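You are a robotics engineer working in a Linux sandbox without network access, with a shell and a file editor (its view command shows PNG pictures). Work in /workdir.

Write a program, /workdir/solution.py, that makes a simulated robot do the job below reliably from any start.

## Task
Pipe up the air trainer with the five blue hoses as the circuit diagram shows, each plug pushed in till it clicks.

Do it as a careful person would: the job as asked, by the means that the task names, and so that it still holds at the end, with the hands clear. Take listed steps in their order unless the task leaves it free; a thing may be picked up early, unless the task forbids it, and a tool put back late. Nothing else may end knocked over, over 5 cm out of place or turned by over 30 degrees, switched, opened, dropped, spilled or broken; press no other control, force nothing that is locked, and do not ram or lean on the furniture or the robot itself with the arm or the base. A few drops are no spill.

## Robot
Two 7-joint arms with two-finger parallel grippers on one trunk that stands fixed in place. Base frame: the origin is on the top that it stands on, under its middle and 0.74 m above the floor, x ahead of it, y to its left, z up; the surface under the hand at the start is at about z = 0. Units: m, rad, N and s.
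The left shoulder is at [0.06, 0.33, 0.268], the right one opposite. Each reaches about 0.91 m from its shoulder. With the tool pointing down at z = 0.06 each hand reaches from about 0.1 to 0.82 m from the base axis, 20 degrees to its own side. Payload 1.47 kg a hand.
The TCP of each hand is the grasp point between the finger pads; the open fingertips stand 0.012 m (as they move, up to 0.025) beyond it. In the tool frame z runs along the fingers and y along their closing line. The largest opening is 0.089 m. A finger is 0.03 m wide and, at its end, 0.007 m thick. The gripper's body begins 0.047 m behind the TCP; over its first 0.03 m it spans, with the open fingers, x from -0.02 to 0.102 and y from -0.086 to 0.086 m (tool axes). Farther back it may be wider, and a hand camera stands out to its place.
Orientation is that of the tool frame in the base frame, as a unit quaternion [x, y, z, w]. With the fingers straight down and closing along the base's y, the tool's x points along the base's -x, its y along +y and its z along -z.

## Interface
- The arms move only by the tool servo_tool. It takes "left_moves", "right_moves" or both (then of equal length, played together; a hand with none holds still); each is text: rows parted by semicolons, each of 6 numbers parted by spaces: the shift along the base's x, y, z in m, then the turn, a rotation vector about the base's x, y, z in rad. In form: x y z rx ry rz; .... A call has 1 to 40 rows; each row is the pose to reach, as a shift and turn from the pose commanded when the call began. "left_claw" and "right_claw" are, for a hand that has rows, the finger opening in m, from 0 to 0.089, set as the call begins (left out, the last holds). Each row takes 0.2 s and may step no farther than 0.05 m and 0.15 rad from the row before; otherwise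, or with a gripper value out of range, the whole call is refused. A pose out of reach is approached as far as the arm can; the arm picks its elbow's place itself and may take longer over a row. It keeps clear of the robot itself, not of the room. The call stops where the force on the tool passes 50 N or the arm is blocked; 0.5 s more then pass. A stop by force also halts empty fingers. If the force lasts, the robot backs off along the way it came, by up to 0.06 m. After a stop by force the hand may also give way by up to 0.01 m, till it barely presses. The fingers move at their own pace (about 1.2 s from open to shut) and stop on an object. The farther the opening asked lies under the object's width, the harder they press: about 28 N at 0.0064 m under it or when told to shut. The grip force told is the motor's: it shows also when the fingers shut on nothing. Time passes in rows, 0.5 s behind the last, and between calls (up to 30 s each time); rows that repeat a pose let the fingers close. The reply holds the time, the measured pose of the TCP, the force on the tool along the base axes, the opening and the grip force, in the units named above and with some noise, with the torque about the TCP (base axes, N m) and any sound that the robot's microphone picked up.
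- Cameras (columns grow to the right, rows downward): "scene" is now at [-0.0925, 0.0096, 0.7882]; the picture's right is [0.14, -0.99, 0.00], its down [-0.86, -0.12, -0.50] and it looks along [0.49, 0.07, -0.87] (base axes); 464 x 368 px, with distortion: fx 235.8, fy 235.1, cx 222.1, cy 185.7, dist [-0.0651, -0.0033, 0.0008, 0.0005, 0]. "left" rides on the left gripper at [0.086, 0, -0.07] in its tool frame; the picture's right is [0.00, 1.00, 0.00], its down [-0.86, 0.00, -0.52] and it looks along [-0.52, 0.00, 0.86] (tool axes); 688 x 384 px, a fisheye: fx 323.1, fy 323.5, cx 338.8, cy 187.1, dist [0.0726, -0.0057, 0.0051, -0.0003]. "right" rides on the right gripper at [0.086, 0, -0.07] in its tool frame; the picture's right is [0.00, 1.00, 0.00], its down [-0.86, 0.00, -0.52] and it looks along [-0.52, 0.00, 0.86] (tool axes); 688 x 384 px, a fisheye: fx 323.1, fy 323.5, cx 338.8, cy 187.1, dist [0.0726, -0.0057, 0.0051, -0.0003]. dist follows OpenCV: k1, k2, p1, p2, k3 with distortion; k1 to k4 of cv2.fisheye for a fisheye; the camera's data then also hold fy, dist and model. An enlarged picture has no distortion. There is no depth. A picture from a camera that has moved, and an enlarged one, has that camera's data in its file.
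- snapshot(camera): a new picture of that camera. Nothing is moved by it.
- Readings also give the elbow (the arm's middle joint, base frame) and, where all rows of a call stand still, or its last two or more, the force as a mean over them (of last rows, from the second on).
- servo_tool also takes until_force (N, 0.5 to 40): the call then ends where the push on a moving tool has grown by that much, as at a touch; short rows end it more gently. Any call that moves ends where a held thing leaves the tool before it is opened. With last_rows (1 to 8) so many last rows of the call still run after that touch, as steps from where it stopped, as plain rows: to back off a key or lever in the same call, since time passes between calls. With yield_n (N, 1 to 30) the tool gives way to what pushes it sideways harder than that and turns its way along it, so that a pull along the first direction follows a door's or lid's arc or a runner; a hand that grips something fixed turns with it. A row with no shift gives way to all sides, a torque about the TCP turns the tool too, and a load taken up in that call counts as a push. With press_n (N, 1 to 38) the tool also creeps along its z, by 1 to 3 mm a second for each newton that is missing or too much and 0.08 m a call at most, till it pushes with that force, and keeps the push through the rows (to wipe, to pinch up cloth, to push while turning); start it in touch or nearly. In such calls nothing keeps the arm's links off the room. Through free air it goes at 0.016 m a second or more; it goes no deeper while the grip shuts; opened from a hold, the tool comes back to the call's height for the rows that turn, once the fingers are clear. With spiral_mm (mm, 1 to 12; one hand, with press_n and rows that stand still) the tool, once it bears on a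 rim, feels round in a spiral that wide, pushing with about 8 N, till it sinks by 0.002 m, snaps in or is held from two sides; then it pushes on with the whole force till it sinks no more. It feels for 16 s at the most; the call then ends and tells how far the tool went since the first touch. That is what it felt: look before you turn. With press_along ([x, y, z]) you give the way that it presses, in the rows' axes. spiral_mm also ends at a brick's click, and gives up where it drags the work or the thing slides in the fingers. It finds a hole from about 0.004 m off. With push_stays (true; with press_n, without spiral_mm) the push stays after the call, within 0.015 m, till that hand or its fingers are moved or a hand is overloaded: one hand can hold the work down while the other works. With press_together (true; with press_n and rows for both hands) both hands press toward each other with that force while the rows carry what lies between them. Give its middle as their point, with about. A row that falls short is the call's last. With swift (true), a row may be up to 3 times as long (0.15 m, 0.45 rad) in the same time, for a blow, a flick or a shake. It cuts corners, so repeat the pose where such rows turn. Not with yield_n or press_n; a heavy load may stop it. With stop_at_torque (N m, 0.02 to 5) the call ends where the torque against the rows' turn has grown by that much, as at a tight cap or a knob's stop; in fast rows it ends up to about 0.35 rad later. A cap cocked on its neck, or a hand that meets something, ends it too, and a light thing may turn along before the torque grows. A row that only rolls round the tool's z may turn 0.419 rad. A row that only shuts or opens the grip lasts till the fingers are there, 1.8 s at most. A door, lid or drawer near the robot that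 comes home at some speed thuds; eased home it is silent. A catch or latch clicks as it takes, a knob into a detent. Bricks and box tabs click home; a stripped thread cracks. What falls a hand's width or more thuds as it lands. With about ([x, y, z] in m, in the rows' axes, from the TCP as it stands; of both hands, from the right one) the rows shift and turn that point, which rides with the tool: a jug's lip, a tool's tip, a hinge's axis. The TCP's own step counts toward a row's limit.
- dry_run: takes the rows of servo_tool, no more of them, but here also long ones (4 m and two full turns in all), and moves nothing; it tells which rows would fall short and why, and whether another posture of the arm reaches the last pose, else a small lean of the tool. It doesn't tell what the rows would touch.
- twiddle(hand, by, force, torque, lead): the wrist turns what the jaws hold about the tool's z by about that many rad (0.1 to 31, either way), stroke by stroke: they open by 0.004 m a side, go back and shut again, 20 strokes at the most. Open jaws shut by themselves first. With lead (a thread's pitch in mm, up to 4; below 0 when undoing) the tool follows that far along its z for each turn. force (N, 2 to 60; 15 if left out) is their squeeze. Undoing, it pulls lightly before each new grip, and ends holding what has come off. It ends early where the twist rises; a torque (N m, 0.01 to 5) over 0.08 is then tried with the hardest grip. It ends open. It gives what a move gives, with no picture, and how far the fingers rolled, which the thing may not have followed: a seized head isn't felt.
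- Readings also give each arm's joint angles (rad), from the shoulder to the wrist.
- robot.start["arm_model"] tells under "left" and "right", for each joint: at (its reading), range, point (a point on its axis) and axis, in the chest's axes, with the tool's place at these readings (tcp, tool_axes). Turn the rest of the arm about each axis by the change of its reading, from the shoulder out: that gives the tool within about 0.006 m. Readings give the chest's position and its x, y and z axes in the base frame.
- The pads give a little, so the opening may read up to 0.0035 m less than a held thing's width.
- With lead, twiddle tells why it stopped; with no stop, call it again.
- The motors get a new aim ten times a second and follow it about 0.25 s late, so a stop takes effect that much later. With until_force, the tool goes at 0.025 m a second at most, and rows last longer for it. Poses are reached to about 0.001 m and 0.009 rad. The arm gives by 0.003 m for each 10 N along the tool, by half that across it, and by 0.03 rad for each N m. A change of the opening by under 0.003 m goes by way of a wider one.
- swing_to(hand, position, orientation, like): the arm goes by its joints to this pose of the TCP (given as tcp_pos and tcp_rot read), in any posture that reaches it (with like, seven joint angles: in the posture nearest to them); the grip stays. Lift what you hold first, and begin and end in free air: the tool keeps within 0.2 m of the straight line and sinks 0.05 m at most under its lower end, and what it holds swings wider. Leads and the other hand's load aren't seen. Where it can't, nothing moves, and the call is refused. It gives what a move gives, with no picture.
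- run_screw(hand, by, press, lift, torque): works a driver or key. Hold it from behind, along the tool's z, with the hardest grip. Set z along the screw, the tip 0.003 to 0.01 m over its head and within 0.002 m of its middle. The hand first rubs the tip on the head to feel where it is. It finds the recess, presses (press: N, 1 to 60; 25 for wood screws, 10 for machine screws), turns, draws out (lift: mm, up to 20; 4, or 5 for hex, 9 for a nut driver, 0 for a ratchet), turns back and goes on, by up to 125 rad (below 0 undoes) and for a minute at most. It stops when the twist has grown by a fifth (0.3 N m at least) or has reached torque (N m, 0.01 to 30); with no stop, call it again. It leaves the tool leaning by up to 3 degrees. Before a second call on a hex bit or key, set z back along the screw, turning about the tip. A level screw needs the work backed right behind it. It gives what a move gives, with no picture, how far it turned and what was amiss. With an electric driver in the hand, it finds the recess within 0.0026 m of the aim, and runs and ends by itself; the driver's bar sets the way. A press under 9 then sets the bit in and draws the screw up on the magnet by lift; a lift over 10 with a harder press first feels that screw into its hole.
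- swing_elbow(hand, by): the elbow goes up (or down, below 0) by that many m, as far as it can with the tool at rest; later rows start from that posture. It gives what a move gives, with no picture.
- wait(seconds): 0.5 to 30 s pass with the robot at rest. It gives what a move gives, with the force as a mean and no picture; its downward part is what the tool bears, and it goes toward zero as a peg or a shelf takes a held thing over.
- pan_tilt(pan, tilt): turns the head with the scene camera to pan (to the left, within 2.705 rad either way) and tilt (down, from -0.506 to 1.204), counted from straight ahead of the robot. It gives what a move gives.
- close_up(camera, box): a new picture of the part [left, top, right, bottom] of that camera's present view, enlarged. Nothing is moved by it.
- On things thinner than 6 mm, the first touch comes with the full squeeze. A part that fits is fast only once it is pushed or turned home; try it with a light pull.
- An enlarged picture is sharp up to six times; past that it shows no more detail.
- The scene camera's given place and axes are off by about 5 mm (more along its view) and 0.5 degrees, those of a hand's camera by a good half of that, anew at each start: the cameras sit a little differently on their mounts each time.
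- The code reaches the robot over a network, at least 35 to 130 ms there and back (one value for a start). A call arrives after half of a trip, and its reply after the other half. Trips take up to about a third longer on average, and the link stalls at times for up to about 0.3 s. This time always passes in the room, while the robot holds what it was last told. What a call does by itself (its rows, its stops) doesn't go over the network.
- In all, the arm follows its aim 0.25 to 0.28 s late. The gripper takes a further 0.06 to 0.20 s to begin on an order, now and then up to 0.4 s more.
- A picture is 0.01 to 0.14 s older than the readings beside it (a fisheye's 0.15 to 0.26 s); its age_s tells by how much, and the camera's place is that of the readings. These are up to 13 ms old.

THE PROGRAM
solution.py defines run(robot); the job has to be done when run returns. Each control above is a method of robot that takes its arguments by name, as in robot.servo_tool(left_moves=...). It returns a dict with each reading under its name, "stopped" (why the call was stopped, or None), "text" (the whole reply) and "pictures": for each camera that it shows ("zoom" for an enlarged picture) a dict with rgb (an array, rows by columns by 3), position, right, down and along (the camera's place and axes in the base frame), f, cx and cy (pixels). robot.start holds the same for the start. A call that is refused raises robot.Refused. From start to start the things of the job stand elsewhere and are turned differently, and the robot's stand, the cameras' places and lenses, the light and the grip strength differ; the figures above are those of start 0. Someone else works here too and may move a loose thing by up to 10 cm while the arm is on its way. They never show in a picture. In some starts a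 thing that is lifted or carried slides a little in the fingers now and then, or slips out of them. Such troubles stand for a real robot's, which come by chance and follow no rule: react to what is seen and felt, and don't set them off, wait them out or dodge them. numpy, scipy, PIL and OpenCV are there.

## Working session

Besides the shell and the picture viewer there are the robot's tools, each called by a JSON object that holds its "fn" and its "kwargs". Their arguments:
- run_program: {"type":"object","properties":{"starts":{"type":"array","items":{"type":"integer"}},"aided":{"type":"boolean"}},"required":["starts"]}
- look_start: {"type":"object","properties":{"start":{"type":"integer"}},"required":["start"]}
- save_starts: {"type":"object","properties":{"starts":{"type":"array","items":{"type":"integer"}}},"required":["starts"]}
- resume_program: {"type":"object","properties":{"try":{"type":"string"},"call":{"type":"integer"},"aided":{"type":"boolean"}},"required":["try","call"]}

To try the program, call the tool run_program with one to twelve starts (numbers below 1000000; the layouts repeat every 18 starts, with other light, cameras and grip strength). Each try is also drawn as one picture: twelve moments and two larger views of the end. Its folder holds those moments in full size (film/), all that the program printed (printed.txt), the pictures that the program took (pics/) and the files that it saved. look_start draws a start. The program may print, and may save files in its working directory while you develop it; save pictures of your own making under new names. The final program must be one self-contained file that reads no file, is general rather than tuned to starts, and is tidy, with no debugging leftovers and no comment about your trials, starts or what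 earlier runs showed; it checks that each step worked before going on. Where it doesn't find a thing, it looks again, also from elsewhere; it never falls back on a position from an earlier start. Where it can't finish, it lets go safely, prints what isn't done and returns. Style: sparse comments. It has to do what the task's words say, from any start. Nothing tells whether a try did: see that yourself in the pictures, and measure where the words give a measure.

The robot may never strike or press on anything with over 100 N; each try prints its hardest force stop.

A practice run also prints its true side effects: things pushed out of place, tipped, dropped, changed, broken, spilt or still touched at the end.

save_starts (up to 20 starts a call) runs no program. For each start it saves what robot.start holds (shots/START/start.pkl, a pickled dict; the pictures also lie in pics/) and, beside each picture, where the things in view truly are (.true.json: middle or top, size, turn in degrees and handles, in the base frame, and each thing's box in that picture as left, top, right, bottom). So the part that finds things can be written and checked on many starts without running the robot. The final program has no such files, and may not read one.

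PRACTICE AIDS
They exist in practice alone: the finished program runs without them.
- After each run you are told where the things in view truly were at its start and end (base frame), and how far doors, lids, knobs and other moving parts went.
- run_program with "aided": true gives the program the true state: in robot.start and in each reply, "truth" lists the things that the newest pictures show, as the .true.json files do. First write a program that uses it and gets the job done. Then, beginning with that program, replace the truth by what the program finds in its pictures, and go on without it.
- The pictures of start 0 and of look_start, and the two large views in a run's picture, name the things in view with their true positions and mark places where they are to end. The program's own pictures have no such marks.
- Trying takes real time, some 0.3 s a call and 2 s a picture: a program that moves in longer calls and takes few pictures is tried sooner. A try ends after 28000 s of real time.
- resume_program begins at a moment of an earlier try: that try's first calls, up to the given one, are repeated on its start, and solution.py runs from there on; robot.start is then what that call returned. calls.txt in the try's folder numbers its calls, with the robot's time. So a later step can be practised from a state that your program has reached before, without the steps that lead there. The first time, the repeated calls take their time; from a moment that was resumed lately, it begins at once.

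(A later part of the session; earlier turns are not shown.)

```bash
cd /workdir; cat src/b_arm.py
```

```text
# ---------------------------------------------------------------- arms

HAND_BALLS = np.array([
    [0, 0, -0.245, 0.055], [0, 0, -0.195, 0.048], [0, 0, -0.15, 0.046],
    [0, 0.018, -0.11, 0.04], [0, -0.018, -0.11, 0.04], [-0.038, 0, -0.097, 0.027],
    [0, 0.03, -0.068, 0.028], [0, -0.03, -0.068, 0.028],
    [0, 0.048, -0.035, 0.02], [0, -0.048, -0.035, 0.02], [0, 0, -0.005, 0.024],
    [0.09, 0, -0.081, 0.021], [0.06, 0, -0.103, 0.012]])
ARM_RADII = np.array([0.07, 0.08, 0.115, 0.085, 0.07, 0.06, 0.07])
BALL_RADII = np.concatenate([ARM_RADII, HAND_BALLS[:, 3]])
ELBOW, FINGERS = 2, len(ARM_RADII) + 10
MOST_FOLDED, MOST_RAKED, ELBOW_BULGE = 3.01, -1.2, 0.133


class Chain:
    """An arm's kinematics, from the model that the robot gives."""

    def __init__(self, model, chest):
        self.zero = np.array(model["at"])
        self.limits = np.array(model["range"]) + [0.07, -0.07]
        self.points = carry(chest, model["point"])
        self.axes = np.array([chest[:3, :3] @ unit(a) for a in model["axis"]])
        tool = Rotation.from_matrix(np.array(model["tool_axes"]).T).as_matrix()
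        self.tool = chest @ pose(tool, model["tcp"])
        self.shoulder = self.points[0]

    def forward(self, joints):
        """The tool's pose, the joints' places and the Jacobian."""
        rotation, shift = np.eye(3), np.zeros(3)
        points, lines = np.empty((7, 3)), np.empty((7, 3))
        for i, (point, axis) in enumerate(zip(self.points, self.axes)):
            points[i], lines[i] = rotation @ point + shift, rotation @ axis
            rotation = rotation @ turn(axis * (joints[i] - self.zero[i]))
            shift = points[i] - rotation @ point
        tool = pose(rotation, shift) @ self.tool
        return tool, points, np.vstack([np.cross(lines, tool[:3, 3] - points).T, 0.3 * lines.T])

    def solve(self, target, seed, swivel=None):
        """Joints that reach target from seed, the third one near swivel if given; else None."""
        joints = np.array(seed, float)
        for step in range(50):
            tool, _, jacobian = self.forward(joints)
            error = np.concatenate([target[:3, 3] - tool[:3, 3],
                                    0.3 * cv2.Rodrigues(target[:3, :3] @ tool[:3, :3].T)[0].ravel()])
            back = jacobian.T @ np.linalg.inv(jacobian @ jacobian.T + 2e-5 * np.eye(6))
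            pull = np.zeros(7)
            if swivel is not None and step < 35:
                pull[2] = swivel - joints[2]
            change = back @ (error - jacobian @ pull) + pull
            joints = np.clip(joints + change * min(1, 0.5 / (np.abs(change).max() + 1e-9)), *self.limits.T)
            if np.abs(change).max() < 2e-3:
                break
        return joints if np.linalg.norm(error) < 1.5e-3 else None

    def posture(self, target, swivel=0.0):
        """The elbow-up joints for target, or None."""
        out = bearing(carry(target, [0, 0, -0.2]) - self.shoulder)
        seed = np.array([out * self.axes[0][2], -0.3, 0, 2.2, 0, 1.2, 0])
        tool = self.forward(seed)[0]
        spin = tool[:3, :3].T @ axes(tool[:3, 2], target[:3, 0])
        roll = np.arctan2(spin[1, 0], spin[0, 0]) * np.sign(self.axes[6] @ self.tool[:3, 2])
        for start in (roll, -np.sign(roll) * 2.7):
            seed[6] = np.clip(start, *self.limits[6])
            joints = self.solve(target, seed, swivel)
            if joints is not None and abs(joints[4]) < 2.2 and joints[5] > 0.15:
                return joints
        return None

    def elbow_y(self, joints):
        return self.forward(joints)[1][3, 1]

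    def leaning(self, target, joints):
        """Postures for target from joints on, with the elbow ever farther to the right."""
        found = [joints]
        for _ in range(16):
            idle = 0.2 * np.linalg.svd(self.forward(joints)[2])[2][-1]
            joints = self.solve(target, min(joints + idle, joints - idle, key=self.elbow_y))
            if joints is None or len(found) > 5:
                break
            if self.elbow_y(joints) < self.elbow_y(found[-1]) - 0.015:
                found.append(joints)
        return found

    def balls(self, joints):
        tool, points, _ = self.forward(joints)
        shoulder, elbow, wrist = points[0], points[3], points[4]
        upper = [shoulder + (elbow - shoulder) * s for s in (0.35, 0.7, 1)]
        fore = [elbow + (wrist - elbow) * s for s in (0.25, 0.5, 0.75, 1)]
        return np.vstack([upper, fore, carry(tool, HAND_BALLS[:, :3])])


class Room:
    """What the arms have to keep clear of."""

    def __init__(self, table):
        self.near, self.far, self.right, self.left = table
        self.board = None
        self.card = None

    def off_board(self, points):
        local = carry(inverse(self.board), points)
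        return np.linalg.norm(np.maximum(np.abs(local[..., :2]) - BOARD_HALF, 0), axis=-1)

    def off_card(self, points):
        x, y, z = np.moveaxis(carry(inverse(self.card), points), -1, 0)
        outside = [np.abs(y) - CARD_HALF_WIDTH, z - CARD_HEIGHT,
                   z * np.sin(CARD_LEAN) - x * np.cos(CARD_LEAN)]
        return np.linalg.norm(np.maximum(outside, 0), axis=0)

    def off_edge(self, points):
        x, y = points[..., 0], points[..., 1]
        return np.min([x - self.near, self.far - x, y - self.right, self.left - y], axis=0)

    def off_parts(self, points):
        """How far points lie from the trainer's blocks and ports."""
        local = carry(inverse(self.board), points)[..., None, :]
        blocks = np.linalg.norm(local - np.clip(local, BLOCKS[:, 0], BLOCKS[:, 1]), axis=-1)
        ports = np.hypot(np.maximum(np.linalg.norm(local[..., :2] - LAYOUT, axis=-1) - 0.008, 0),
                         np.maximum(local[..., 2] - PORT_Z, 0))
        return np.minimum(blocks.min(-1), ports.min(-1))

    def ground(self, points):
        """The height of what is under points, as if all ports held plugs."""
        local = carry(inverse(self.board), points)[..., None, :2]
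        blocks = np.all((local > BLOCKS[:, 0, :2]) & (local < BLOCKS[:, 1, :2]), -1) * BLOCKS[:, 1, 2]
        plugs = (np.linalg.norm(local - LAYOUT, axis=-1) < 0.01) * PLUG_TOP
        return np.max([blocks.max(-1), plugs.max(-1), (self.off_board(points) < 0.001) * PLATE_Z], axis=0)

    def clearance(self, points, radii, board_top):
        x, y, z = points.T
        room = [self.left - y, self.far - x, z + 0.02,
                np.hypot(np.maximum(np.abs(x + 0.02) - 0.03, 0), y) - 0.035]
        if self.board is not None:
            room += [np.hypot(self.off_board(points), np.maximum(z - board_top, 0)), self.off_parts(points)]
        if self.card is not None:
            room.append(self.off_card(points))
        return (np.min(room, axis=0) - radii).min()


class Arm:
    def __init__(self, job, name):
        self.job, self.name, self.side = job, name, SIDES[name]
        start = job.robot.start
        chest = pose(np.array(start["chest axes"]).T, start["chest position"])
        self.chain = Chain(start["arm_model"][name], chest)
        self.mount = np.zeros(6)
        self.other = None
        self.held = None
        self.leash = None

    def reading(self, what):
        return np.asarray(self.job.readings[f"{self.name}_{what}"], float)

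    @property
    def pose(self):
        return pose(Rotation.from_quat(self.reading("tcp_rot")).as_matrix(), self.reading("tcp_pos"))

    @property
    def joints(self):
        return self.reading("joint angles")

    @property
    def width(self):
        return float(self.reading("grip_width"))

    @property
    def overhang(self):
        """How far the held plug is from the fingers' ends, along its hose."""
        return np.linalg.norm(self.held[:3, 3] - UP * FINGER_END)

    def off_wall(self, elbow_y):
        return self.job.room.left - ELBOW_BULGE - elbow_y

    def spares_wall(self, frame, joints):
        """Whether the elbow keeps off the wall in a short move from joints to frame."""
        after = self.chain.solve(frame, joints)
        return after is None or self.off_wall(self.chain.elbow_y(after)) > -0.003

    def clearance(self, joints, board_top=PLATE_Z, with_other=True):
        balls = self.chain.balls(joints)
        least = min(self.job.room.clearance(balls, BALL_RADII, board_top), self.off_wall(balls[ELBOW, 1]))
        hand, radii = balls[len(ARM_RADII):], HAND_BALLS[:, 3]
        for chain in (self.chain, self.other.chain):
            column = np.clip(hand, chain.shoulder * [1, 1, 0], chain.shoulder)
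            least = min(least, (np.linalg.norm(hand - column, axis=1) - radii).min() - 0.075)
        if self.leash is not None:
            least = min(least, HOSE_LENGTH - 0.015 - self.overhang - np.linalg.norm(balls[FINGERS] - self.leash))
        if with_other:
            apart = np.linalg.norm(balls[:, None] - self.other.chain.balls(self.other.joints), axis=2)
            least = min(least, (apart - BALL_RADII - BALL_RADII[:, None]).min())
        return least

    def postures(self, target):
        """Elbow-up joints for target, short of the joints' ends; by the wall, with the elbow leaning away."""
        upright = self.chain.posture(target)
        if upright is None or upright[3] > MOST_FOLDED:
            return []
        if self.off_wall(self.chain.elbow_y(upright)) < 0.05:
            options = sorted(self.chain.leaning(target, upright),
                             key=lambda joints: -min(self.off_wall(self.chain.elbow_y(joints)), 0.025))
        else:
            options = itertools.chain([upright], (self.chain.posture(target, by) for by in (0.6, -0.6, 1.1, -1.1)))
        return (joints for joints in options if joints is not None and joints[1] > MOST_RAKED)

    def posture(self, target, *then, margin=0.005, **how):
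        """Joints for target from which the straight way through the further frames is free; else None."""
        for joints in self.postures(target):
            if self.clearance(joints, **how) > margin and self.is_free(then, joints, margin, **how):
                return joints
        return None

    def is_free(self, frames, joints, margin=0.0, **how):
        for frame in subdivide([self.chain.forward(joints)[0], *frames]):
            joints = self.chain.solve(frame, joints)
            if joints is None or self.clearance(joints, **how) < margin:
                return False
        return True

    def move(self, *frames, claw=None, step=0.04, rest=0, **options):
        """Goes straight through frames, easing in and out, and stands for rest rows."""
        way = [self.pose, *(frames or [self.pose])]
        marks = np.cumsum([0] + [max(far / step, angle / (3.3 * step), 1e-6)
                                 for far, angle in map(gap, way, way[1:])])
        count = int(np.ceil(marks[-1] + 2)) if marks[-1] > 2 else int(np.ceil(marks[-1]))
        pace = np.minimum(np.minimum(np.arange(1, count + 1), np.arange(count, 0, -1)) / 3, 1)
        goals = []
        for mark in np.cumsum(pace) / pace.sum() * marks[-1]:
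            i = min(np.searchsorted(marks, mark), len(way) - 1) - 1
            goals.append(between(way[i], way[i + 1], (mark - marks[i]) / (marks[i + 1] - marks[i])))
        goals += [goals[-1]] * rest
        base, heard = way[0], ""
        if claw is not None:
            options[self.name + "_claw"] = claw
        while goals:
            rows = []
            while goals and len(rows) < 40 and gap(base, goals[0])[1] < 2.8:
                last = goals.pop(0)
                rows.append([*(last[:3, 3] - base[:3, 3]), *turn_of(last[:3, :3] @ base[:3, :3].T)])
            text = "; ".join(" ".join(f"{v:.5f}" for v in row) for row in rows)
            reply = self.job.call("servo_tool", **{self.name + "_moves": text}, **options)
            heard += reply["text"]
            if reply["stopped"]:
                break
            base = last
        return {"stopped": reply["stopped"], "text": heard}

    def go(self, *frames, **options):
        """As move, but the last frame has to be reached."""
        stopped = self.move(*frames, **options)["stopped"]
        far, angle = gap(self.pose, frames[-1])
        if stopped or far > 0.012 or angle > 0.08:
            raise Trouble(f"the {self.name} hand ended {far:.3f} m and {angle:.2f} rad short ({stopped})")

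    def settle_on(self, frame, within=0.0005):
        for _ in range(3):
            far, angle = gap(self.pose, frame)
            if far < within and angle < 0.01:
                return
            self.move(frame, rest=2)

    def grip(self, opening):
        self.move(claw=opening)
        return self.width

    def swing(self, target, joints):
        """Goes to target by the joints; False if the robot finds no way."""
        try:
            reply = self.job.call("swing_to", hand=self.name, position=target[:3, 3].tolist(), like=joints.tolist(),
                                  orientation=Rotation.from_matrix(target[:3, :3]).as_quat().tolist())
        except Trouble:
            return False
        dbg_swing(self, joints)
        if reply["stopped"]:
            raise Trouble(f"the {self.name} arm was stopped ({reply['stopped']})")
        return True

    def glide(self, *frames, **options):
        """As go, for long ways: the elbow is set anew wherever it drifts aside or nears something."""
        way = subdivide([self.pose, *frames])
        while way:
            joints, leg = self.joints, []
            first, floor = joints[2], min(self.clearance(joints) - 0.003, 0.01)
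            while way and joints is not None and abs(joints[2] - first) < 0.4 and self.clearance(joints) > floor:
                if not self.spares_wall(way[0], joints):
                    break
                leg.append(way.pop(0))
                joints = self.chain.solve(leg[-1], joints)
            if leg:
                self.go(*leg, **options)
            here = leg[-1] if leg else self.pose
            better = self.posture(here, *way[:2], margin=0.0) if way else None
            if better is not None and (not leg or np.abs(better - self.joints).max() > 0.3):
                self.follow(self.route(here, better, PLATE_Z) or [], here)
            if not leg and not self.spares_wall(way[0], self.joints):
                raise NoWay(f"the {self.name} elbow is by the wall")

    def route(self, target, goal, board_top):
        """A list of joints that leads freely to goal, over raised places if need be."""
        start = self.joints
        floor = min(0.008, self.clearance(start, board_top) - 0.003, self.clearance(goal, board_top) - 0.003)

        def free(a, b):
            steps = np.linspace(a, b, int(np.abs(b - a).max() / 0.12) + 3)
            lowest = min(self.chain.forward(q)[0][2, 3] for q in (a, b)) - 0.03
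            return all(self.clearance(q, board_top) > floor and self.chain.forward(q)[0][2, 3] > lowest
                       for q in steps)

        def raised(frame, joints, swivel):
            toward = (self.job.home(self)[:3, 3] - frame[:3, 3]) * [1, 1, 0]
            lifts = [UP * 0.12, UP * 0.2 + toward * 0.5, toward + UP * max(0.4 - frame[2, 3], 0)]
            solved = [self.chain.solve(shifted(frame, lift), joints, swivel) for lift in lifts]
            return [[]] + [[q] for q in solved if q is not None]

        # The same place of the elbow, with the shoulder turned half round.
        twin = np.array([wrap(goal[0] + np.pi), -goal[1], wrap(goal[2] + np.pi), *goal[3:]])
        for end in (goal, twin) if abs(twin[2]) < 2.4 else (goal,):
            pairs = itertools.product(enumerate(raised(self.pose, start, end[2])), enumerate(raised(target, end, end[2])))
            for (_, first), (_, second) in sorted(pairs, key=lambda p: p[0][0] + p[1][0]):
                stops = [start, *first, *second, end]
                if all(map(free, stops, stops[1:])):
                    return stops[1:]
        return None

    def follow(self, stops, target):
        """Swings through the stops; in shorter pieces by the wall, or where the robot declines a long one."""
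        for joints in stops:
            frame = target if joints is stops[-1] else self.chain.forward(joints)[0]
            pieces = np.linspace(self.joints, joints, 4)[1:-1]
            tight = min(self.off_wall(self.chain.elbow_y(q)) for q in pieces) < 0.04
            if (tight and np.abs(joints - self.joints).max() > 2) or not self.swing(frame, joints):
                if not (all(self.swing(self.chain.forward(q)[0], q) for q in pieces) and self.swing(frame, joints)):
                    return False
        return True

    def travel(self, *targets, then=(), board_top=0.14, margin=0.0):
        """Goes to the first of the targets that has a free way, in a posture fit for the frames that follow."""
        for target in targets:
            goal = self.posture(target, *then, margin=margin)
            stops = None if goal is None else self.route(target, goal, board_top)
            if stops and self.follow(stops, target):
                return
        raise NoWay(f"the {self.name} hand has no free way to {np.round(targets[0][:3, 3], 2)}")

    def view(self, picture):
        return View(picture, self.pose @ lens(self.mount))

    def look(self, points=None):
        """A picture from the hand at rest; an enlarged one of the points, if given."""
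        self.job.call("wait", seconds=0.5)
        if points is None:
            return self.view(self.job.call("snapshot", camera=self.name)["pictures"][self.name])
        box = self.view(self.job.robot.start["pictures"][self.name]).box_round(points)
        return self.view(self.job.call("close_up", camera=self.name, box=box)["pictures"]["zoom"])
```

```bash
cd /workdir; cat src/c_board.py src/d_plugs.py src/d_thicket.py
```

```text
# ---------------------------------------------------------------- table, trainer and diagram

DIAGRAM_SCALE, DIAGRAM_MIDDLE = 1.08, 0.143


def blueness(rgb):
    rgb = np.asarray(rgb, np.float32)
    return (rgb[..., 2] - rgb[..., 0]) / (rgb[..., 2] + rgb[..., 0] + 30)


def greenness(rgb):
    rgb = np.asarray(rgb, np.float32)
    return (2 * rgb[..., 1] - rgb[..., 0] - rgb[..., 2]) / (rgb.sum(-1) + 30)


def peaks(score, floor, size):
    top = (score == cv2.dilate(score, np.ones((size, size), np.uint8))) & (score > floor)
    cells = np.argwhere(top)
    return cells[np.argsort(-score[top])][:, ::-1]


def find_table(view):
    """The green top's near, far, right and left edges."""
    sheet = Sheet(view, flat_pose(0.35, 0, 0), (0.6, 0.9), 0.004)
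    green = cv2.GaussianBlur(greenness(sheet.rgb), (0, 0), 1)
    level = np.percentile(green[sheet.seen], [20, 90]).mean()
    mask = ndimage.binary_opening((green > level) & sheet.seen, iterations=3)
    points = sheet.points[mask]
    if len(points) < 5000:
        raise Trouble("the table is not in view")
    return (*np.percentile(points[:, 0], [0.2, 99.8]), *np.percentile(points[:, 1], [0.2, 99.8]))


def find_rings(sheet, hole, rim, floor):
    """The middles of blue rings round a hole that is not blue."""
    blue = blueness(sheet.rgb)
    reach = int(rim[1] / sheet.cell) + 1
    y, x = np.mgrid[-reach:reach + 1, -reach:reach + 1] * sheet.cell
    radius, sector = np.hypot(x, y), np.floor(np.arctan2(y, x) / (np.pi / 3)) % 6

    def mean(mask):
        return cv2.filter2D(blue, -1, (mask / mask.sum()).astype(np.float32))

    arcs = [mean((radius > rim[0]) & (radius < rim[1]) & (sector == k)) for k in range(6)]
    score = (np.min(arcs, axis=0) - mean(radius < hole)) * sheet.seen
    return peaks(score.astype(np.float32), floor, 2 * reach + 1)[:30]


def match_layout(found, tolerance, scales=(0.95, 1.05)):
    """Matches 2-D points with the ports: {port index: point index}, and their similarity."""
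    points, model = found @ [1, 1j], LAYOUT @ [1, 1j]
    best = (0, None, None)
    for i, j in itertools.permutations(range(len(points)), 2):
        for a, b in itertools.combinations(range(len(model)), 2):
            factor = (points[j] - points[i]) / (model[b] - model[a])
            if scales[0] < abs(factor) < scales[1] and abs(model[b] - model[a]) > 0.09:
                offset = points[i] - factor * model[a]
                misses = np.abs((factor * model + offset)[:, None] - points)
                score = np.maximum(1 - (misses.min(1) / tolerance) ** 2, 0).sum()
                if score > best[0]:
                    pairs = {k: int(row.argmin()) for k, row in enumerate(misses) if row.min() < tolerance}
                    best = (score, pairs, (offset, factor))
    return best[1] or {}, best[2]


def port_points(board):
    return carry(board, np.column_stack([LAYOUT, np.full(len(LAYOUT), PORT_Z)]))


def find_board(view, around, half=(0.26, 0.36), least=7):
    """The trainer's rough pose, or None."""
    sheet = Sheet(view, flat_pose(*around, 0, PORT_Z), half, 0.0008)
    rings = sheet.point(find_rings(sheet, 0.0028, (0.0042, 0.0068), 0.03))
    pairs, fit = match_layout(rings[:, :2], 0.006)
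    if len(pairs) < least:
        return None
    return flat_pose(fit[0].real, fit[0].imag, np.angle(fit[1]))


def track_board(first, then, view, board):
    """The trainer's pose in view, near board, from a first view in which it stood at then; or None."""
    def picture(view, frame, more, cell):
        return Sheet(view, shifted(frame, UP * BLOCK_Z), BOARD_HALF - 0.01 + more, cell).rgb.mean(-1)

    for cell, reach, sweep in ((0.003, 0.12, 0.55), (0.001, 0.007, 0.04)):
        pattern, fits = picture(first, then, 0, cell), []
        for yaw in np.linspace(-sweep, sweep, 21):
            frame = board @ flat_pose(0, 0, yaw)
            scores = cv2.matchTemplate(picture(view, frame, reach, cell), pattern, cv2.TM_CCOEFF_NORMED)
            _, score, _, place = cv2.minMaxLoc(scores)
            fits.append((score, frame @ flat_pose(*np.array(place) * cell - reach, 0)))
        score, board = max(fits, key=lambda fit: fit[0])
    dbg("track", score, (board - then)[:2, 3], gap(board, then)[1])
    return board if score > 0.5 else None


def centre_hole(view, guess):
    """The middle of a port's mouth near guess, or None if its rim is not seen whole."""
    blue = blueness(view.rgb)
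    spokes = np.array([heading(a) for a in np.linspace(0, 2 * np.pi, 36, endpoint=False)])
    radii = np.arange(0.0015, 0.0065, 0.0001)
    design = np.column_stack([spokes[:, :2], np.ones(len(spokes))])
    middle = np.array(guess, float)
    for _ in range(4):
        profile = sample(blue, view.project(middle + spokes[:, None] * radii[:, None]))
        rise = np.maximum(np.gradient(profile, axis=1), 0) ** 2 + 1e-12
        rim = rise @ radii / rise.sum(1)
        fit = np.linalg.lstsq(design, rim, rcond=None)[0]
        middle[:2] += fit[:2]
    round_enough = np.std(design @ fit - rim) < 0.0004 and 0.0034 < fit[2] < 0.0048
    return middle if round_enough and view.sees(middle, 6) else None


def sight_ports(view, board):
    """{port index: pixel} for the open ports in a hand camera's view."""
    sheet = Sheet(view, shifted(board, UP * PORT_Z), BOARD_HALF + 0.03, 0.0006)
    rings = sheet.point(find_rings(sheet, 0.0028, (0.0044, 0.0066), 0.05))
    pairs, _ = match_layout(rings[:, :2], 0.003)
    holes = {k: centre_hole(view, rings[i]) for k, i in pairs.items()}
    expected = port_points(board)
    return {k: view.project(hole) for k, hole in holes.items()
            if hole is not None and np.linalg.norm(hole - expected[k]) < 0.03}


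def fit_survey(sightings, board):
    """The trainer's pose and both hand cameras' mounts, from (hand, tool, picture, pixels) sightings."""
    def unpack(x):
        return flat_pose(*x[:3]), dict(zip(SIDES, x[3:].reshape(2, 6)))

    def misses(x):
        frame, mounts = unpack(x)
        ports = port_points(frame)
        seen = [(View(picture, tool @ lens(mounts[hand])).project(ports[list(pixels)]) - list(pixels.values()))
                / picture["f"] for hand, tool, picture, pixels in sightings]
        return np.concatenate([np.concatenate(seen).ravel(), x[3:] * 0.2]) * 1000

    start = np.concatenate([board[:2, 3], [bearing(board[:3, 0])], np.zeros(12)])
    fit = least_squares(misses, start, loss="soft_l1", x_scale=1e-3)
    return *unpack(fit.x), np.median(np.abs(fit.fun))


def diagram_face(card):
    """The drawing's frame, laid out like the trainer's: x up the card, y to the left."""
    return card @ pose(turn([0, CARD_LEAN - np.pi / 2, 0]), [0, 0, 0]) @ flat_pose(DIAGRAM_MIDDLE, 0, 0)


def read_diagram(view, guess):
    """The card's pose and the pairs of ports that its lines join, or None."""
    sheet = Sheet(view, diagram_face(guess), (0.24, 0.36), 0.0008)
    cells = find_rings(sheet, 0.006, (0.0088, 0.013), 0.02)
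    pairs, _ = match_layout((cells - sheet.middle) * sheet.cell, 0.012, (0.85, 1.35))
    if len(pairs) < 8:
        return None
    pixels = view.project(sheet.point(cells[list(pairs.values())]))
    drawn = np.column_stack([LAYOUT * DIAGRAM_SCALE, np.zeros(len(LAYOUT))])

    def misses(x):
        return (view.project(carry(diagram_face(flat_pose(*x)), drawn[list(pairs)])) - pixels).ravel()

    card = flat_pose(*least_squares(misses, [*guess[:2, 3], 0], loss="soft_l1").x)
    sheet = Sheet(view, diagram_face(card), (0.125, 0.185), 0.0006)
    blue = cv2.GaussianBlur(blueness(sheet.rgb), (0, 0), 1)
    paper, ink = np.percentile(blue, [50, 99])
    circles = sheet.cell_of(carry(sheet.frame, drawn))
    apart = np.linalg.norm(sheet.cell_of(sheet.points)[..., None, :] - circles, axis=-1) * sheet.cell
    for share in (0.5, 0.35, 0.65):
        lines, count = ndimage.label((blue > paper + share * (ink - paper)) & (apart.min(-1) > 0.016),
                                     np.ones((3, 3)))
        ends = [np.flatnonzero(apart[lines == k].min(0) < 0.018) for k in range(1, count + 1)]
        joined = [pair for pair in ends if len(pair) == 2]
        if sorted(k for pair in joined for k in pair) == list(range(len(PORTS))):
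            return card, [tuple(list(PORTS)[k] for k in pair) for pair in joined]
    return None


# ---------------------------------------------------------------- plugs and hoses

def ramp(value, low, high):
    return np.clip((value - low) / (high - low), 0, 1)


def surface(stations, radii, across=7):
    """Samples of a round part: place along the axis, across the line of sight and toward the eye."""
    side = np.linspace(-0.92, 0.92, across)
    return np.array([[x, r * s, r * np.sqrt(1 - s * s)] for x, r in zip(stations, radii) for s in side])


SHAPES = {
    "sleeve": surface(np.linspace(-0.0195, -0.0005, 11), [0.004, 0.0055] + [PLUG_R] * 9),
    "metal": surface(np.linspace(0.0005, 0.0195, 11), [0.0054] * 4 + [0.0028] * 7, 5),
    "hose": surface(np.linspace(-0.028, -0.021, 5), [0.0013] * 5, 3),
}


class Tones:
    """How much each pixel of a view looks like a plug's sleeve, its metal or a hose."""

    def __init__(self, view):
        self.view = view
        rgb = view.rgb.astype(np.float32)
        green, light = cv2.GaussianBlur(greenness(rgb), (0, 0), 0.8), rgb.mean(-1)
        table = green > 0.75 * np.percentile(green, 90)
        shade = (cv2.GaussianBlur(light * table, (0, 0), 30) + 0.01 * np.median(light[table])) / (
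            cv2.GaussianBlur(table.astype(np.float32), (0, 0), 30) + 0.01)
        hose = ramp(blueness(rgb) - np.median(blueness(rgb[table])), 0.08, 0.36)
        green /= np.median(green[table])
        sleeve = ramp(green, 0.8, 0.3) * ramp(light / shade, 0.9, 0.55) * (1 - hose)
        metal = ramp(green, 0.9, 0.35) * ramp(light / shade, 0.42, 0.68) * (1 - hose)
        self.maps = {"sleeve": sleeve, "metal": metal, "hose": hose}

    def read(self, what, points):
        return sample(self.maps[what], self.view.project(points))

    def match(self, centres, ways):
        """For plugs at centres that point along ways: how well sleeve, metal and hose fit."""
        across = np.cross(ways, self.view.eye - centres)
        across /= np.linalg.norm(across, axis=-1, keepdims=True)
        basis = np.stack([ways, across, np.cross(across, ways)], -2)
        return np.array([self.read(what, centres[..., None, :] + shape @ basis).mean(-1)
                         for what, shape in SHAPES.items()])

    def refine(self, plug):
        """The best fit of a lying plug near plug, or None if it is poor."""
        def parts(x):
            return self.match(np.array([x[0], x[1], PLUG_R]), heading(x[2]))

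        start = np.array([*plug[:2, 3], bearing(plug[:3, 0])])
        simplex = start + np.vstack([np.zeros(3), np.diag([0.002, 0.002, 0.15])])
        best = minimize(lambda x: -parts(x) @ [2, 1, 0.4], start, method="Nelder-Mead",
                        options={"initial_simplex": simplex, "xatol": 1e-4, "fatol": 1e-4}).x
        plug = flat_pose(*best, PLUG_R)
        beside = [self.read("sleeve", carry(plug, [[x, y, 0] for x in (-0.015, -0.01, -0.005)])).mean()
                  for y in (-0.011, 0.011)]
        return plug if np.all(parts(best) > [0.6, 0.2, 0.35]) and min(beside) < 0.5 else None

    def plugs(self, around, half):
        """The plugs that lie within half of around."""
        sheet = Sheet(self.view, flat_pose(*around[:2], 0, PLUG_R), half, 0.001)
        dark, hose = (self.read(what, sheet.points).astype(np.float32) * sheet.seen for what in ("sleeve", "hose"))
        blobs = cv2.GaussianBlur(dark, (0, 0), 4) - cv2.GaussianBlur(dark, (0, 0), 12)
        near_hose = cv2.dilate(hose, np.ones((37, 37), np.uint8)) > 0.6
        bulky = cv2.dilate(cv2.erode(cv2.blur(dark, (5, 5)), np.ones((21, 21))), np.ones((29, 29))) > 0.3
        ways = np.array([heading(a) for a in np.linspace(-np.pi, np.pi, 36, endpoint=False)])
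        found = []
        for spot in sheet.point(peaks(blobs * near_hose * ~bulky, 0.25, 11)[:30]):
            centres = spot + ways * SLEEVE / 2
            fits = np.prod(self.match(centres, ways), axis=0)
            best = np.argmax(fits)
            plug = self.refine(flat_pose(*centres[best, :2], bearing(ways[best]))) if fits[best] > 0.02 else None
            if plug is not None and all(gap(plug, other)[0] > 0.008 for other in found):
                found.append(plug)
        return found

    def follow(self, plug):
        """The course of the hose behind a lying plug, a point every TRACE_STEP."""
        course = [carry(plug, [-SLEEVE, 0, HOSE_R - PLUG_R])]
        angle, bends = bearing(-plug[:3, 0]), np.linspace(-0.6, 0.6, 25)
        reach = np.linspace(0.003, 0.012, 4)[:, None]
        while len(course) * TRACE_STEP < 1.2 * HOSE_LENGTH:
            ways = np.array([heading(angle + bend) for bend in bends])
            blue = self.read("hose", course[-1] + ways[:, None] * reach)
            best = np.argmax(blue.mean(1) - 0.4 * bends ** 2)
            if blue[best].max() < 0.4 or not self.view.sees(course[-1]):
                break
            angle += bends[best]
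            course.append(course[-1] + ways[best] * TRACE_STEP)
        return np.array(course)

    def clutter(self, frame, xs, ys, kinds=SHAPES):
        """Whether anything shows at these places of a frame."""
        points = carry(frame, [[x, y, 0] for x in xs for y in ys])
        return max(self.read(what, points).max() for what in kinds) > 0.7


def rim(x, radius, side):
    """Points on the upper (side 1) or lower arc of a circle round the plug's axis."""
    return [[x, radius * np.sin(a), side * radius * np.cos(a)] for a in np.linspace(-0.8, 0.8, 7)]


def outline_score(view, plugs):
    """How well the ends of sleeve and tip fall on edges, for plug poses seen from above their axis."""
    facing = np.sign(carry(inverse(plugs[0]), view.eye)[0])
    rims = [(1.0, rim(TIP, 0.002, -facing)), (1.0, rim(0, PLUG_R, 1)), (1.0, rim(-SLEEVE, 0.0043, facing)),
            (0.7 * (facing < 0), rim(-SLEEVE, HOSE_R, 1))]
    rims += [(-0.5, rim(x, PLUG_R, 1)) for x in (-0.002, -0.004, -0.007, -0.010)]
    weights, points = map(np.array, zip(*rims))
    points = np.einsum("nij,rpj->nrpi", plugs[:, :3, :3], points) + plugs[:, None, None, :3, 3]
    blur = 0.00015 * view.focal[0] / np.linalg.norm(plugs[0, :3, 3] - view.eye)
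    tone = cv2.GaussianBlur(np.log(view.rgb.astype(np.float32) + 12), (0, 0), blur)
    edge = np.linalg.norm(np.gradient(tone, axis=0), axis=-1) * blur
    return sample(edge / (edge + 0.08), view.project(points)).mean(-1) @ weights


def pitched(plug, moves):
    """The plug moved within its x-z plane by rows of (x, z, pitch)."""
    frames = np.tile(np.eye(4), (len(moves), 1, 1))
    frames[:, :3, :3] = Rotation.from_rotvec(moves[:, 2:] * [0, 1, 0]).as_matrix()
    frames[:, [0, 2], 3] = moves[:, :2]
    return plug @ frames


def fit_held(views, plug):
    """Where a plug really sits between flat fingers that should hold it at plug, and the fit's score."""
    best, reach = np.zeros(3), np.array([0.006, 0.005, 0.25])
    for count in (27, 11, 9):
        steps = np.linspace(-1, 1, count)
        moves = best + np.array(list(itertools.product(steps, repeat=3))) * reach
        score = sum(outline_score(view, pitched(plug, moves)) for view in views)
        score -= ((moves / [0.012, 0.012, 0.6]) ** 2).sum(1)
        best, reach = moves[np.argmax(score)], reach * 3 / count
    return pitched(plug, best[None])[0], score.max() / len(views)


# ---------------------------------------------------------------- hoses in space

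BENDS = np.array([bend * heading(2 * np.pi * k / count)[:2]
                  for bend, count in ((0, 1), (0.12, 6), (0.32, 8), (0.65, 10), (1.3, 10)) for k in range(count)])
ASKEW = np.array([0.48, 0.6, 0.64])


def plug_top(port):
    return port + UP * (PLUG_TOP - PORT_Z)


def past_fingers(view):
    """Where a hand camera's view shows the room, not the shut fingers or the picture's rim."""
    rows, cols = np.indices(view.rgb.shape[:2])
    u, v = (cols - view.centre[0]) / view.focal[0], (rows - view.centre[1]) / view.focal[1]
    clear = (v < 0.07) | (np.abs(u) > 0.066 + 0.2 * v + 1.2 * np.maximum(v - 0.3, 0))
    return np.pad(clear[2:-2, 2:-2], 2).astype(np.float32)


def sure_part(course, proof):
    """A traced course as far as the views bear it out."""
    return course[:np.argmax(np.cumsum([0, *proof - 0.17])) + 1]


class Thicket:
    """The hoses on and round the trainer, traced through several views of the hands' cameras."""

    def __init__(self, views):
        self.views = views
        self.blue = [cv2.GaussianBlur(blueness(view.rgb), (0, 0), 0.7) for view in views]
        self.clear = [past_fingers(view) for view in views]
        self.known = np.zeros((0, 3))

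    def evidence(self, points, ways):
        """How well the views agree that a tube runs through points along ways."""
        total, count = np.zeros(len(points)), np.zeros(len(points))
        for view, blue, clear in zip(self.views, self.blue, self.clear):
            across = np.cross(ways, view.eye - points)
            across *= 2.2 * HOSE_R / (np.linalg.norm(across, axis=-1, keepdims=True) + 1e-9)
            middle = view.project(points)
            aside = view.project(points + across) - middle
            core, one, other = sample(blue, np.array([middle, middle + aside, middle - aside]))
            seen = sample(clear, middle)
            total += seen * ramp(core, 0.2, 0.45) * np.tanh(np.maximum(core - (one + other) / 2 + 0.03, 0) / 0.25)
            count += seen
        return (total / np.maximum(count + 0.3, 3.5)) ** 2

    def trace(self, start, way, length=HOSE_LENGTH, goal=None):
        """The likeliest course of a tube that leaves start along way; and each step's evidence."""
        cost = 0.5 * np.arctan(np.linalg.norm(BENDS, axis=1)) ** 2
        ways = np.array([unit([*bend, 0.5]) for bend in BENDS]) @ axes(way, ASKEW).T
        courses, scores, proofs = np.tile(start, (len(ways), 1, 1)), -cost, np.zeros((len(ways), 0))
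        for left in np.arange(length - TRACE_STEP, -1e-6, -TRACE_STEP):
            first = np.cross(ways, ASKEW)
            first /= np.linalg.norm(first, axis=1, keepdims=True)
            parent = np.repeat(np.arange(len(ways)), len(BENDS))
            ways = (ways[:, None] + BENDS @ np.stack([first, np.cross(ways, first)], 1)).reshape(-1, 3)
            ways /= np.linalg.norm(ways, axis=1, keepdims=True)
            points = courses[parent, -1] + ways * TRACE_STEP
            proof = self.evidence(points, ways)
            scores = scores[parent] + proof - np.resize(cost, len(parent))
            if goal is not None:
                scores -= 100 * np.maximum(np.linalg.norm(points - goal, axis=1) - left - 0.01, 0)
            order = np.argsort(-scores)
            cells = np.round(np.column_stack([points / 0.002, ways / 0.4]))[order] @ 301.0 ** np.arange(6)
            keep = order[np.sort(np.unique(cells, return_index=True)[1])[:300]]
            courses, points, ways = courses[parent[keep]], points[keep, None], ways[keep]
            again = (np.linalg.norm(courses[:, :-3] - points, axis=-1) < 0.0035).any(1)
            scores = scores[keep] - again * proof[keep]
            proofs = np.column_stack([proofs[parent[keep]], proof[keep]])
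            courses = np.concatenate([courses, points], 1)
        return courses[np.argmax(scores)], proofs[np.argmax(scores)]

    def is_open(self, port):
        """Whether the far side of a port's blue rim shows, and no tube rises from where its plug would end."""
        rims = []
        for view, blue, clear in zip(self.views, self.blue, self.clear):
            rim = view.project([port + heading(bearing(port - view.eye) + aside) * 0.0055 for aside in (-0.4, 0, 0.4)])
            if sample(clear, rim).min() > 0.9:
                rims.append(sample(blue, rim).mean())
        return len(rims) > 3 and np.percentile(rims, 25) - self.trace(plug_top(port), UP, 0.015)[1].mean() > 0.15

    def learn(self, one, other):
        """Notes the course of the hose between two ports, and blots it out of the views."""
        ends = [plug_top(port) for port in (one, other)]
        traces = [self.trace(start, UP, goal=goal) for start, goal in (ends, ends[::-1])]
        poorer, better = sorted(traces, key=lambda trace: trace[1].sum())
        for course, proof in (better, (poorer[0], poorer[1][:8])):
            sure = np.flatnonzero(proof > 0.25)
            self.known = np.vstack([self.known, course[sure + 1]])
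            for view, clear in zip(self.views, self.clear):
                pixels = np.round(view.project(course)).astype(int).tolist()
                for i in sure:
                    cv2.line(clear, pixels[i], pixels[i + 1], 0, 5)

    def leaving(self, port):
        """The course of the hose that is plugged into port, from its far end on."""
        return sure_part(*self.trace(plug_top(port), UP))[::-1]

    def stray(self, board, plugged):
        """The course of a hose that lies on the trainer and comes out of none of the plugged ports, or None."""
        grid = carry(board, np.mgrid[-0.12:0.12:0.003, -0.175:0.175:0.003, 0.017:0.08:0.003].reshape(3, -1).T)
        grid = grid[cKDTree(np.vstack([self.known, port_points(board)])).query(grid)[0] > 0.016]
        ways = np.array([heading(angle) for angle in np.arange(4) * np.pi / 4])
        proofs = np.array([self.evidence(grid, way) for way in ways])
        for _ in range(4):
            way, i = np.unravel_index(np.argmax(proofs), proofs.shape)
            course = sure_part(*self.trace(grid[i], ways[way]))
            if len(course) > 2:
                course = sure_part(*self.trace(course[-1], unit(course[-3] - course[-1])))
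            rooted = any(np.linalg.norm(course - plug_top(port), axis=1).min() < 0.008 for port in plugged)
            if len(course) * TRACE_STEP > 0.5 * HOSE_LENGTH and not rooted:
                return course
            proofs[:, cKDTree(np.vstack([course, grid[i]])).query(grid)[0] < 0.016] = 0
        return None
```

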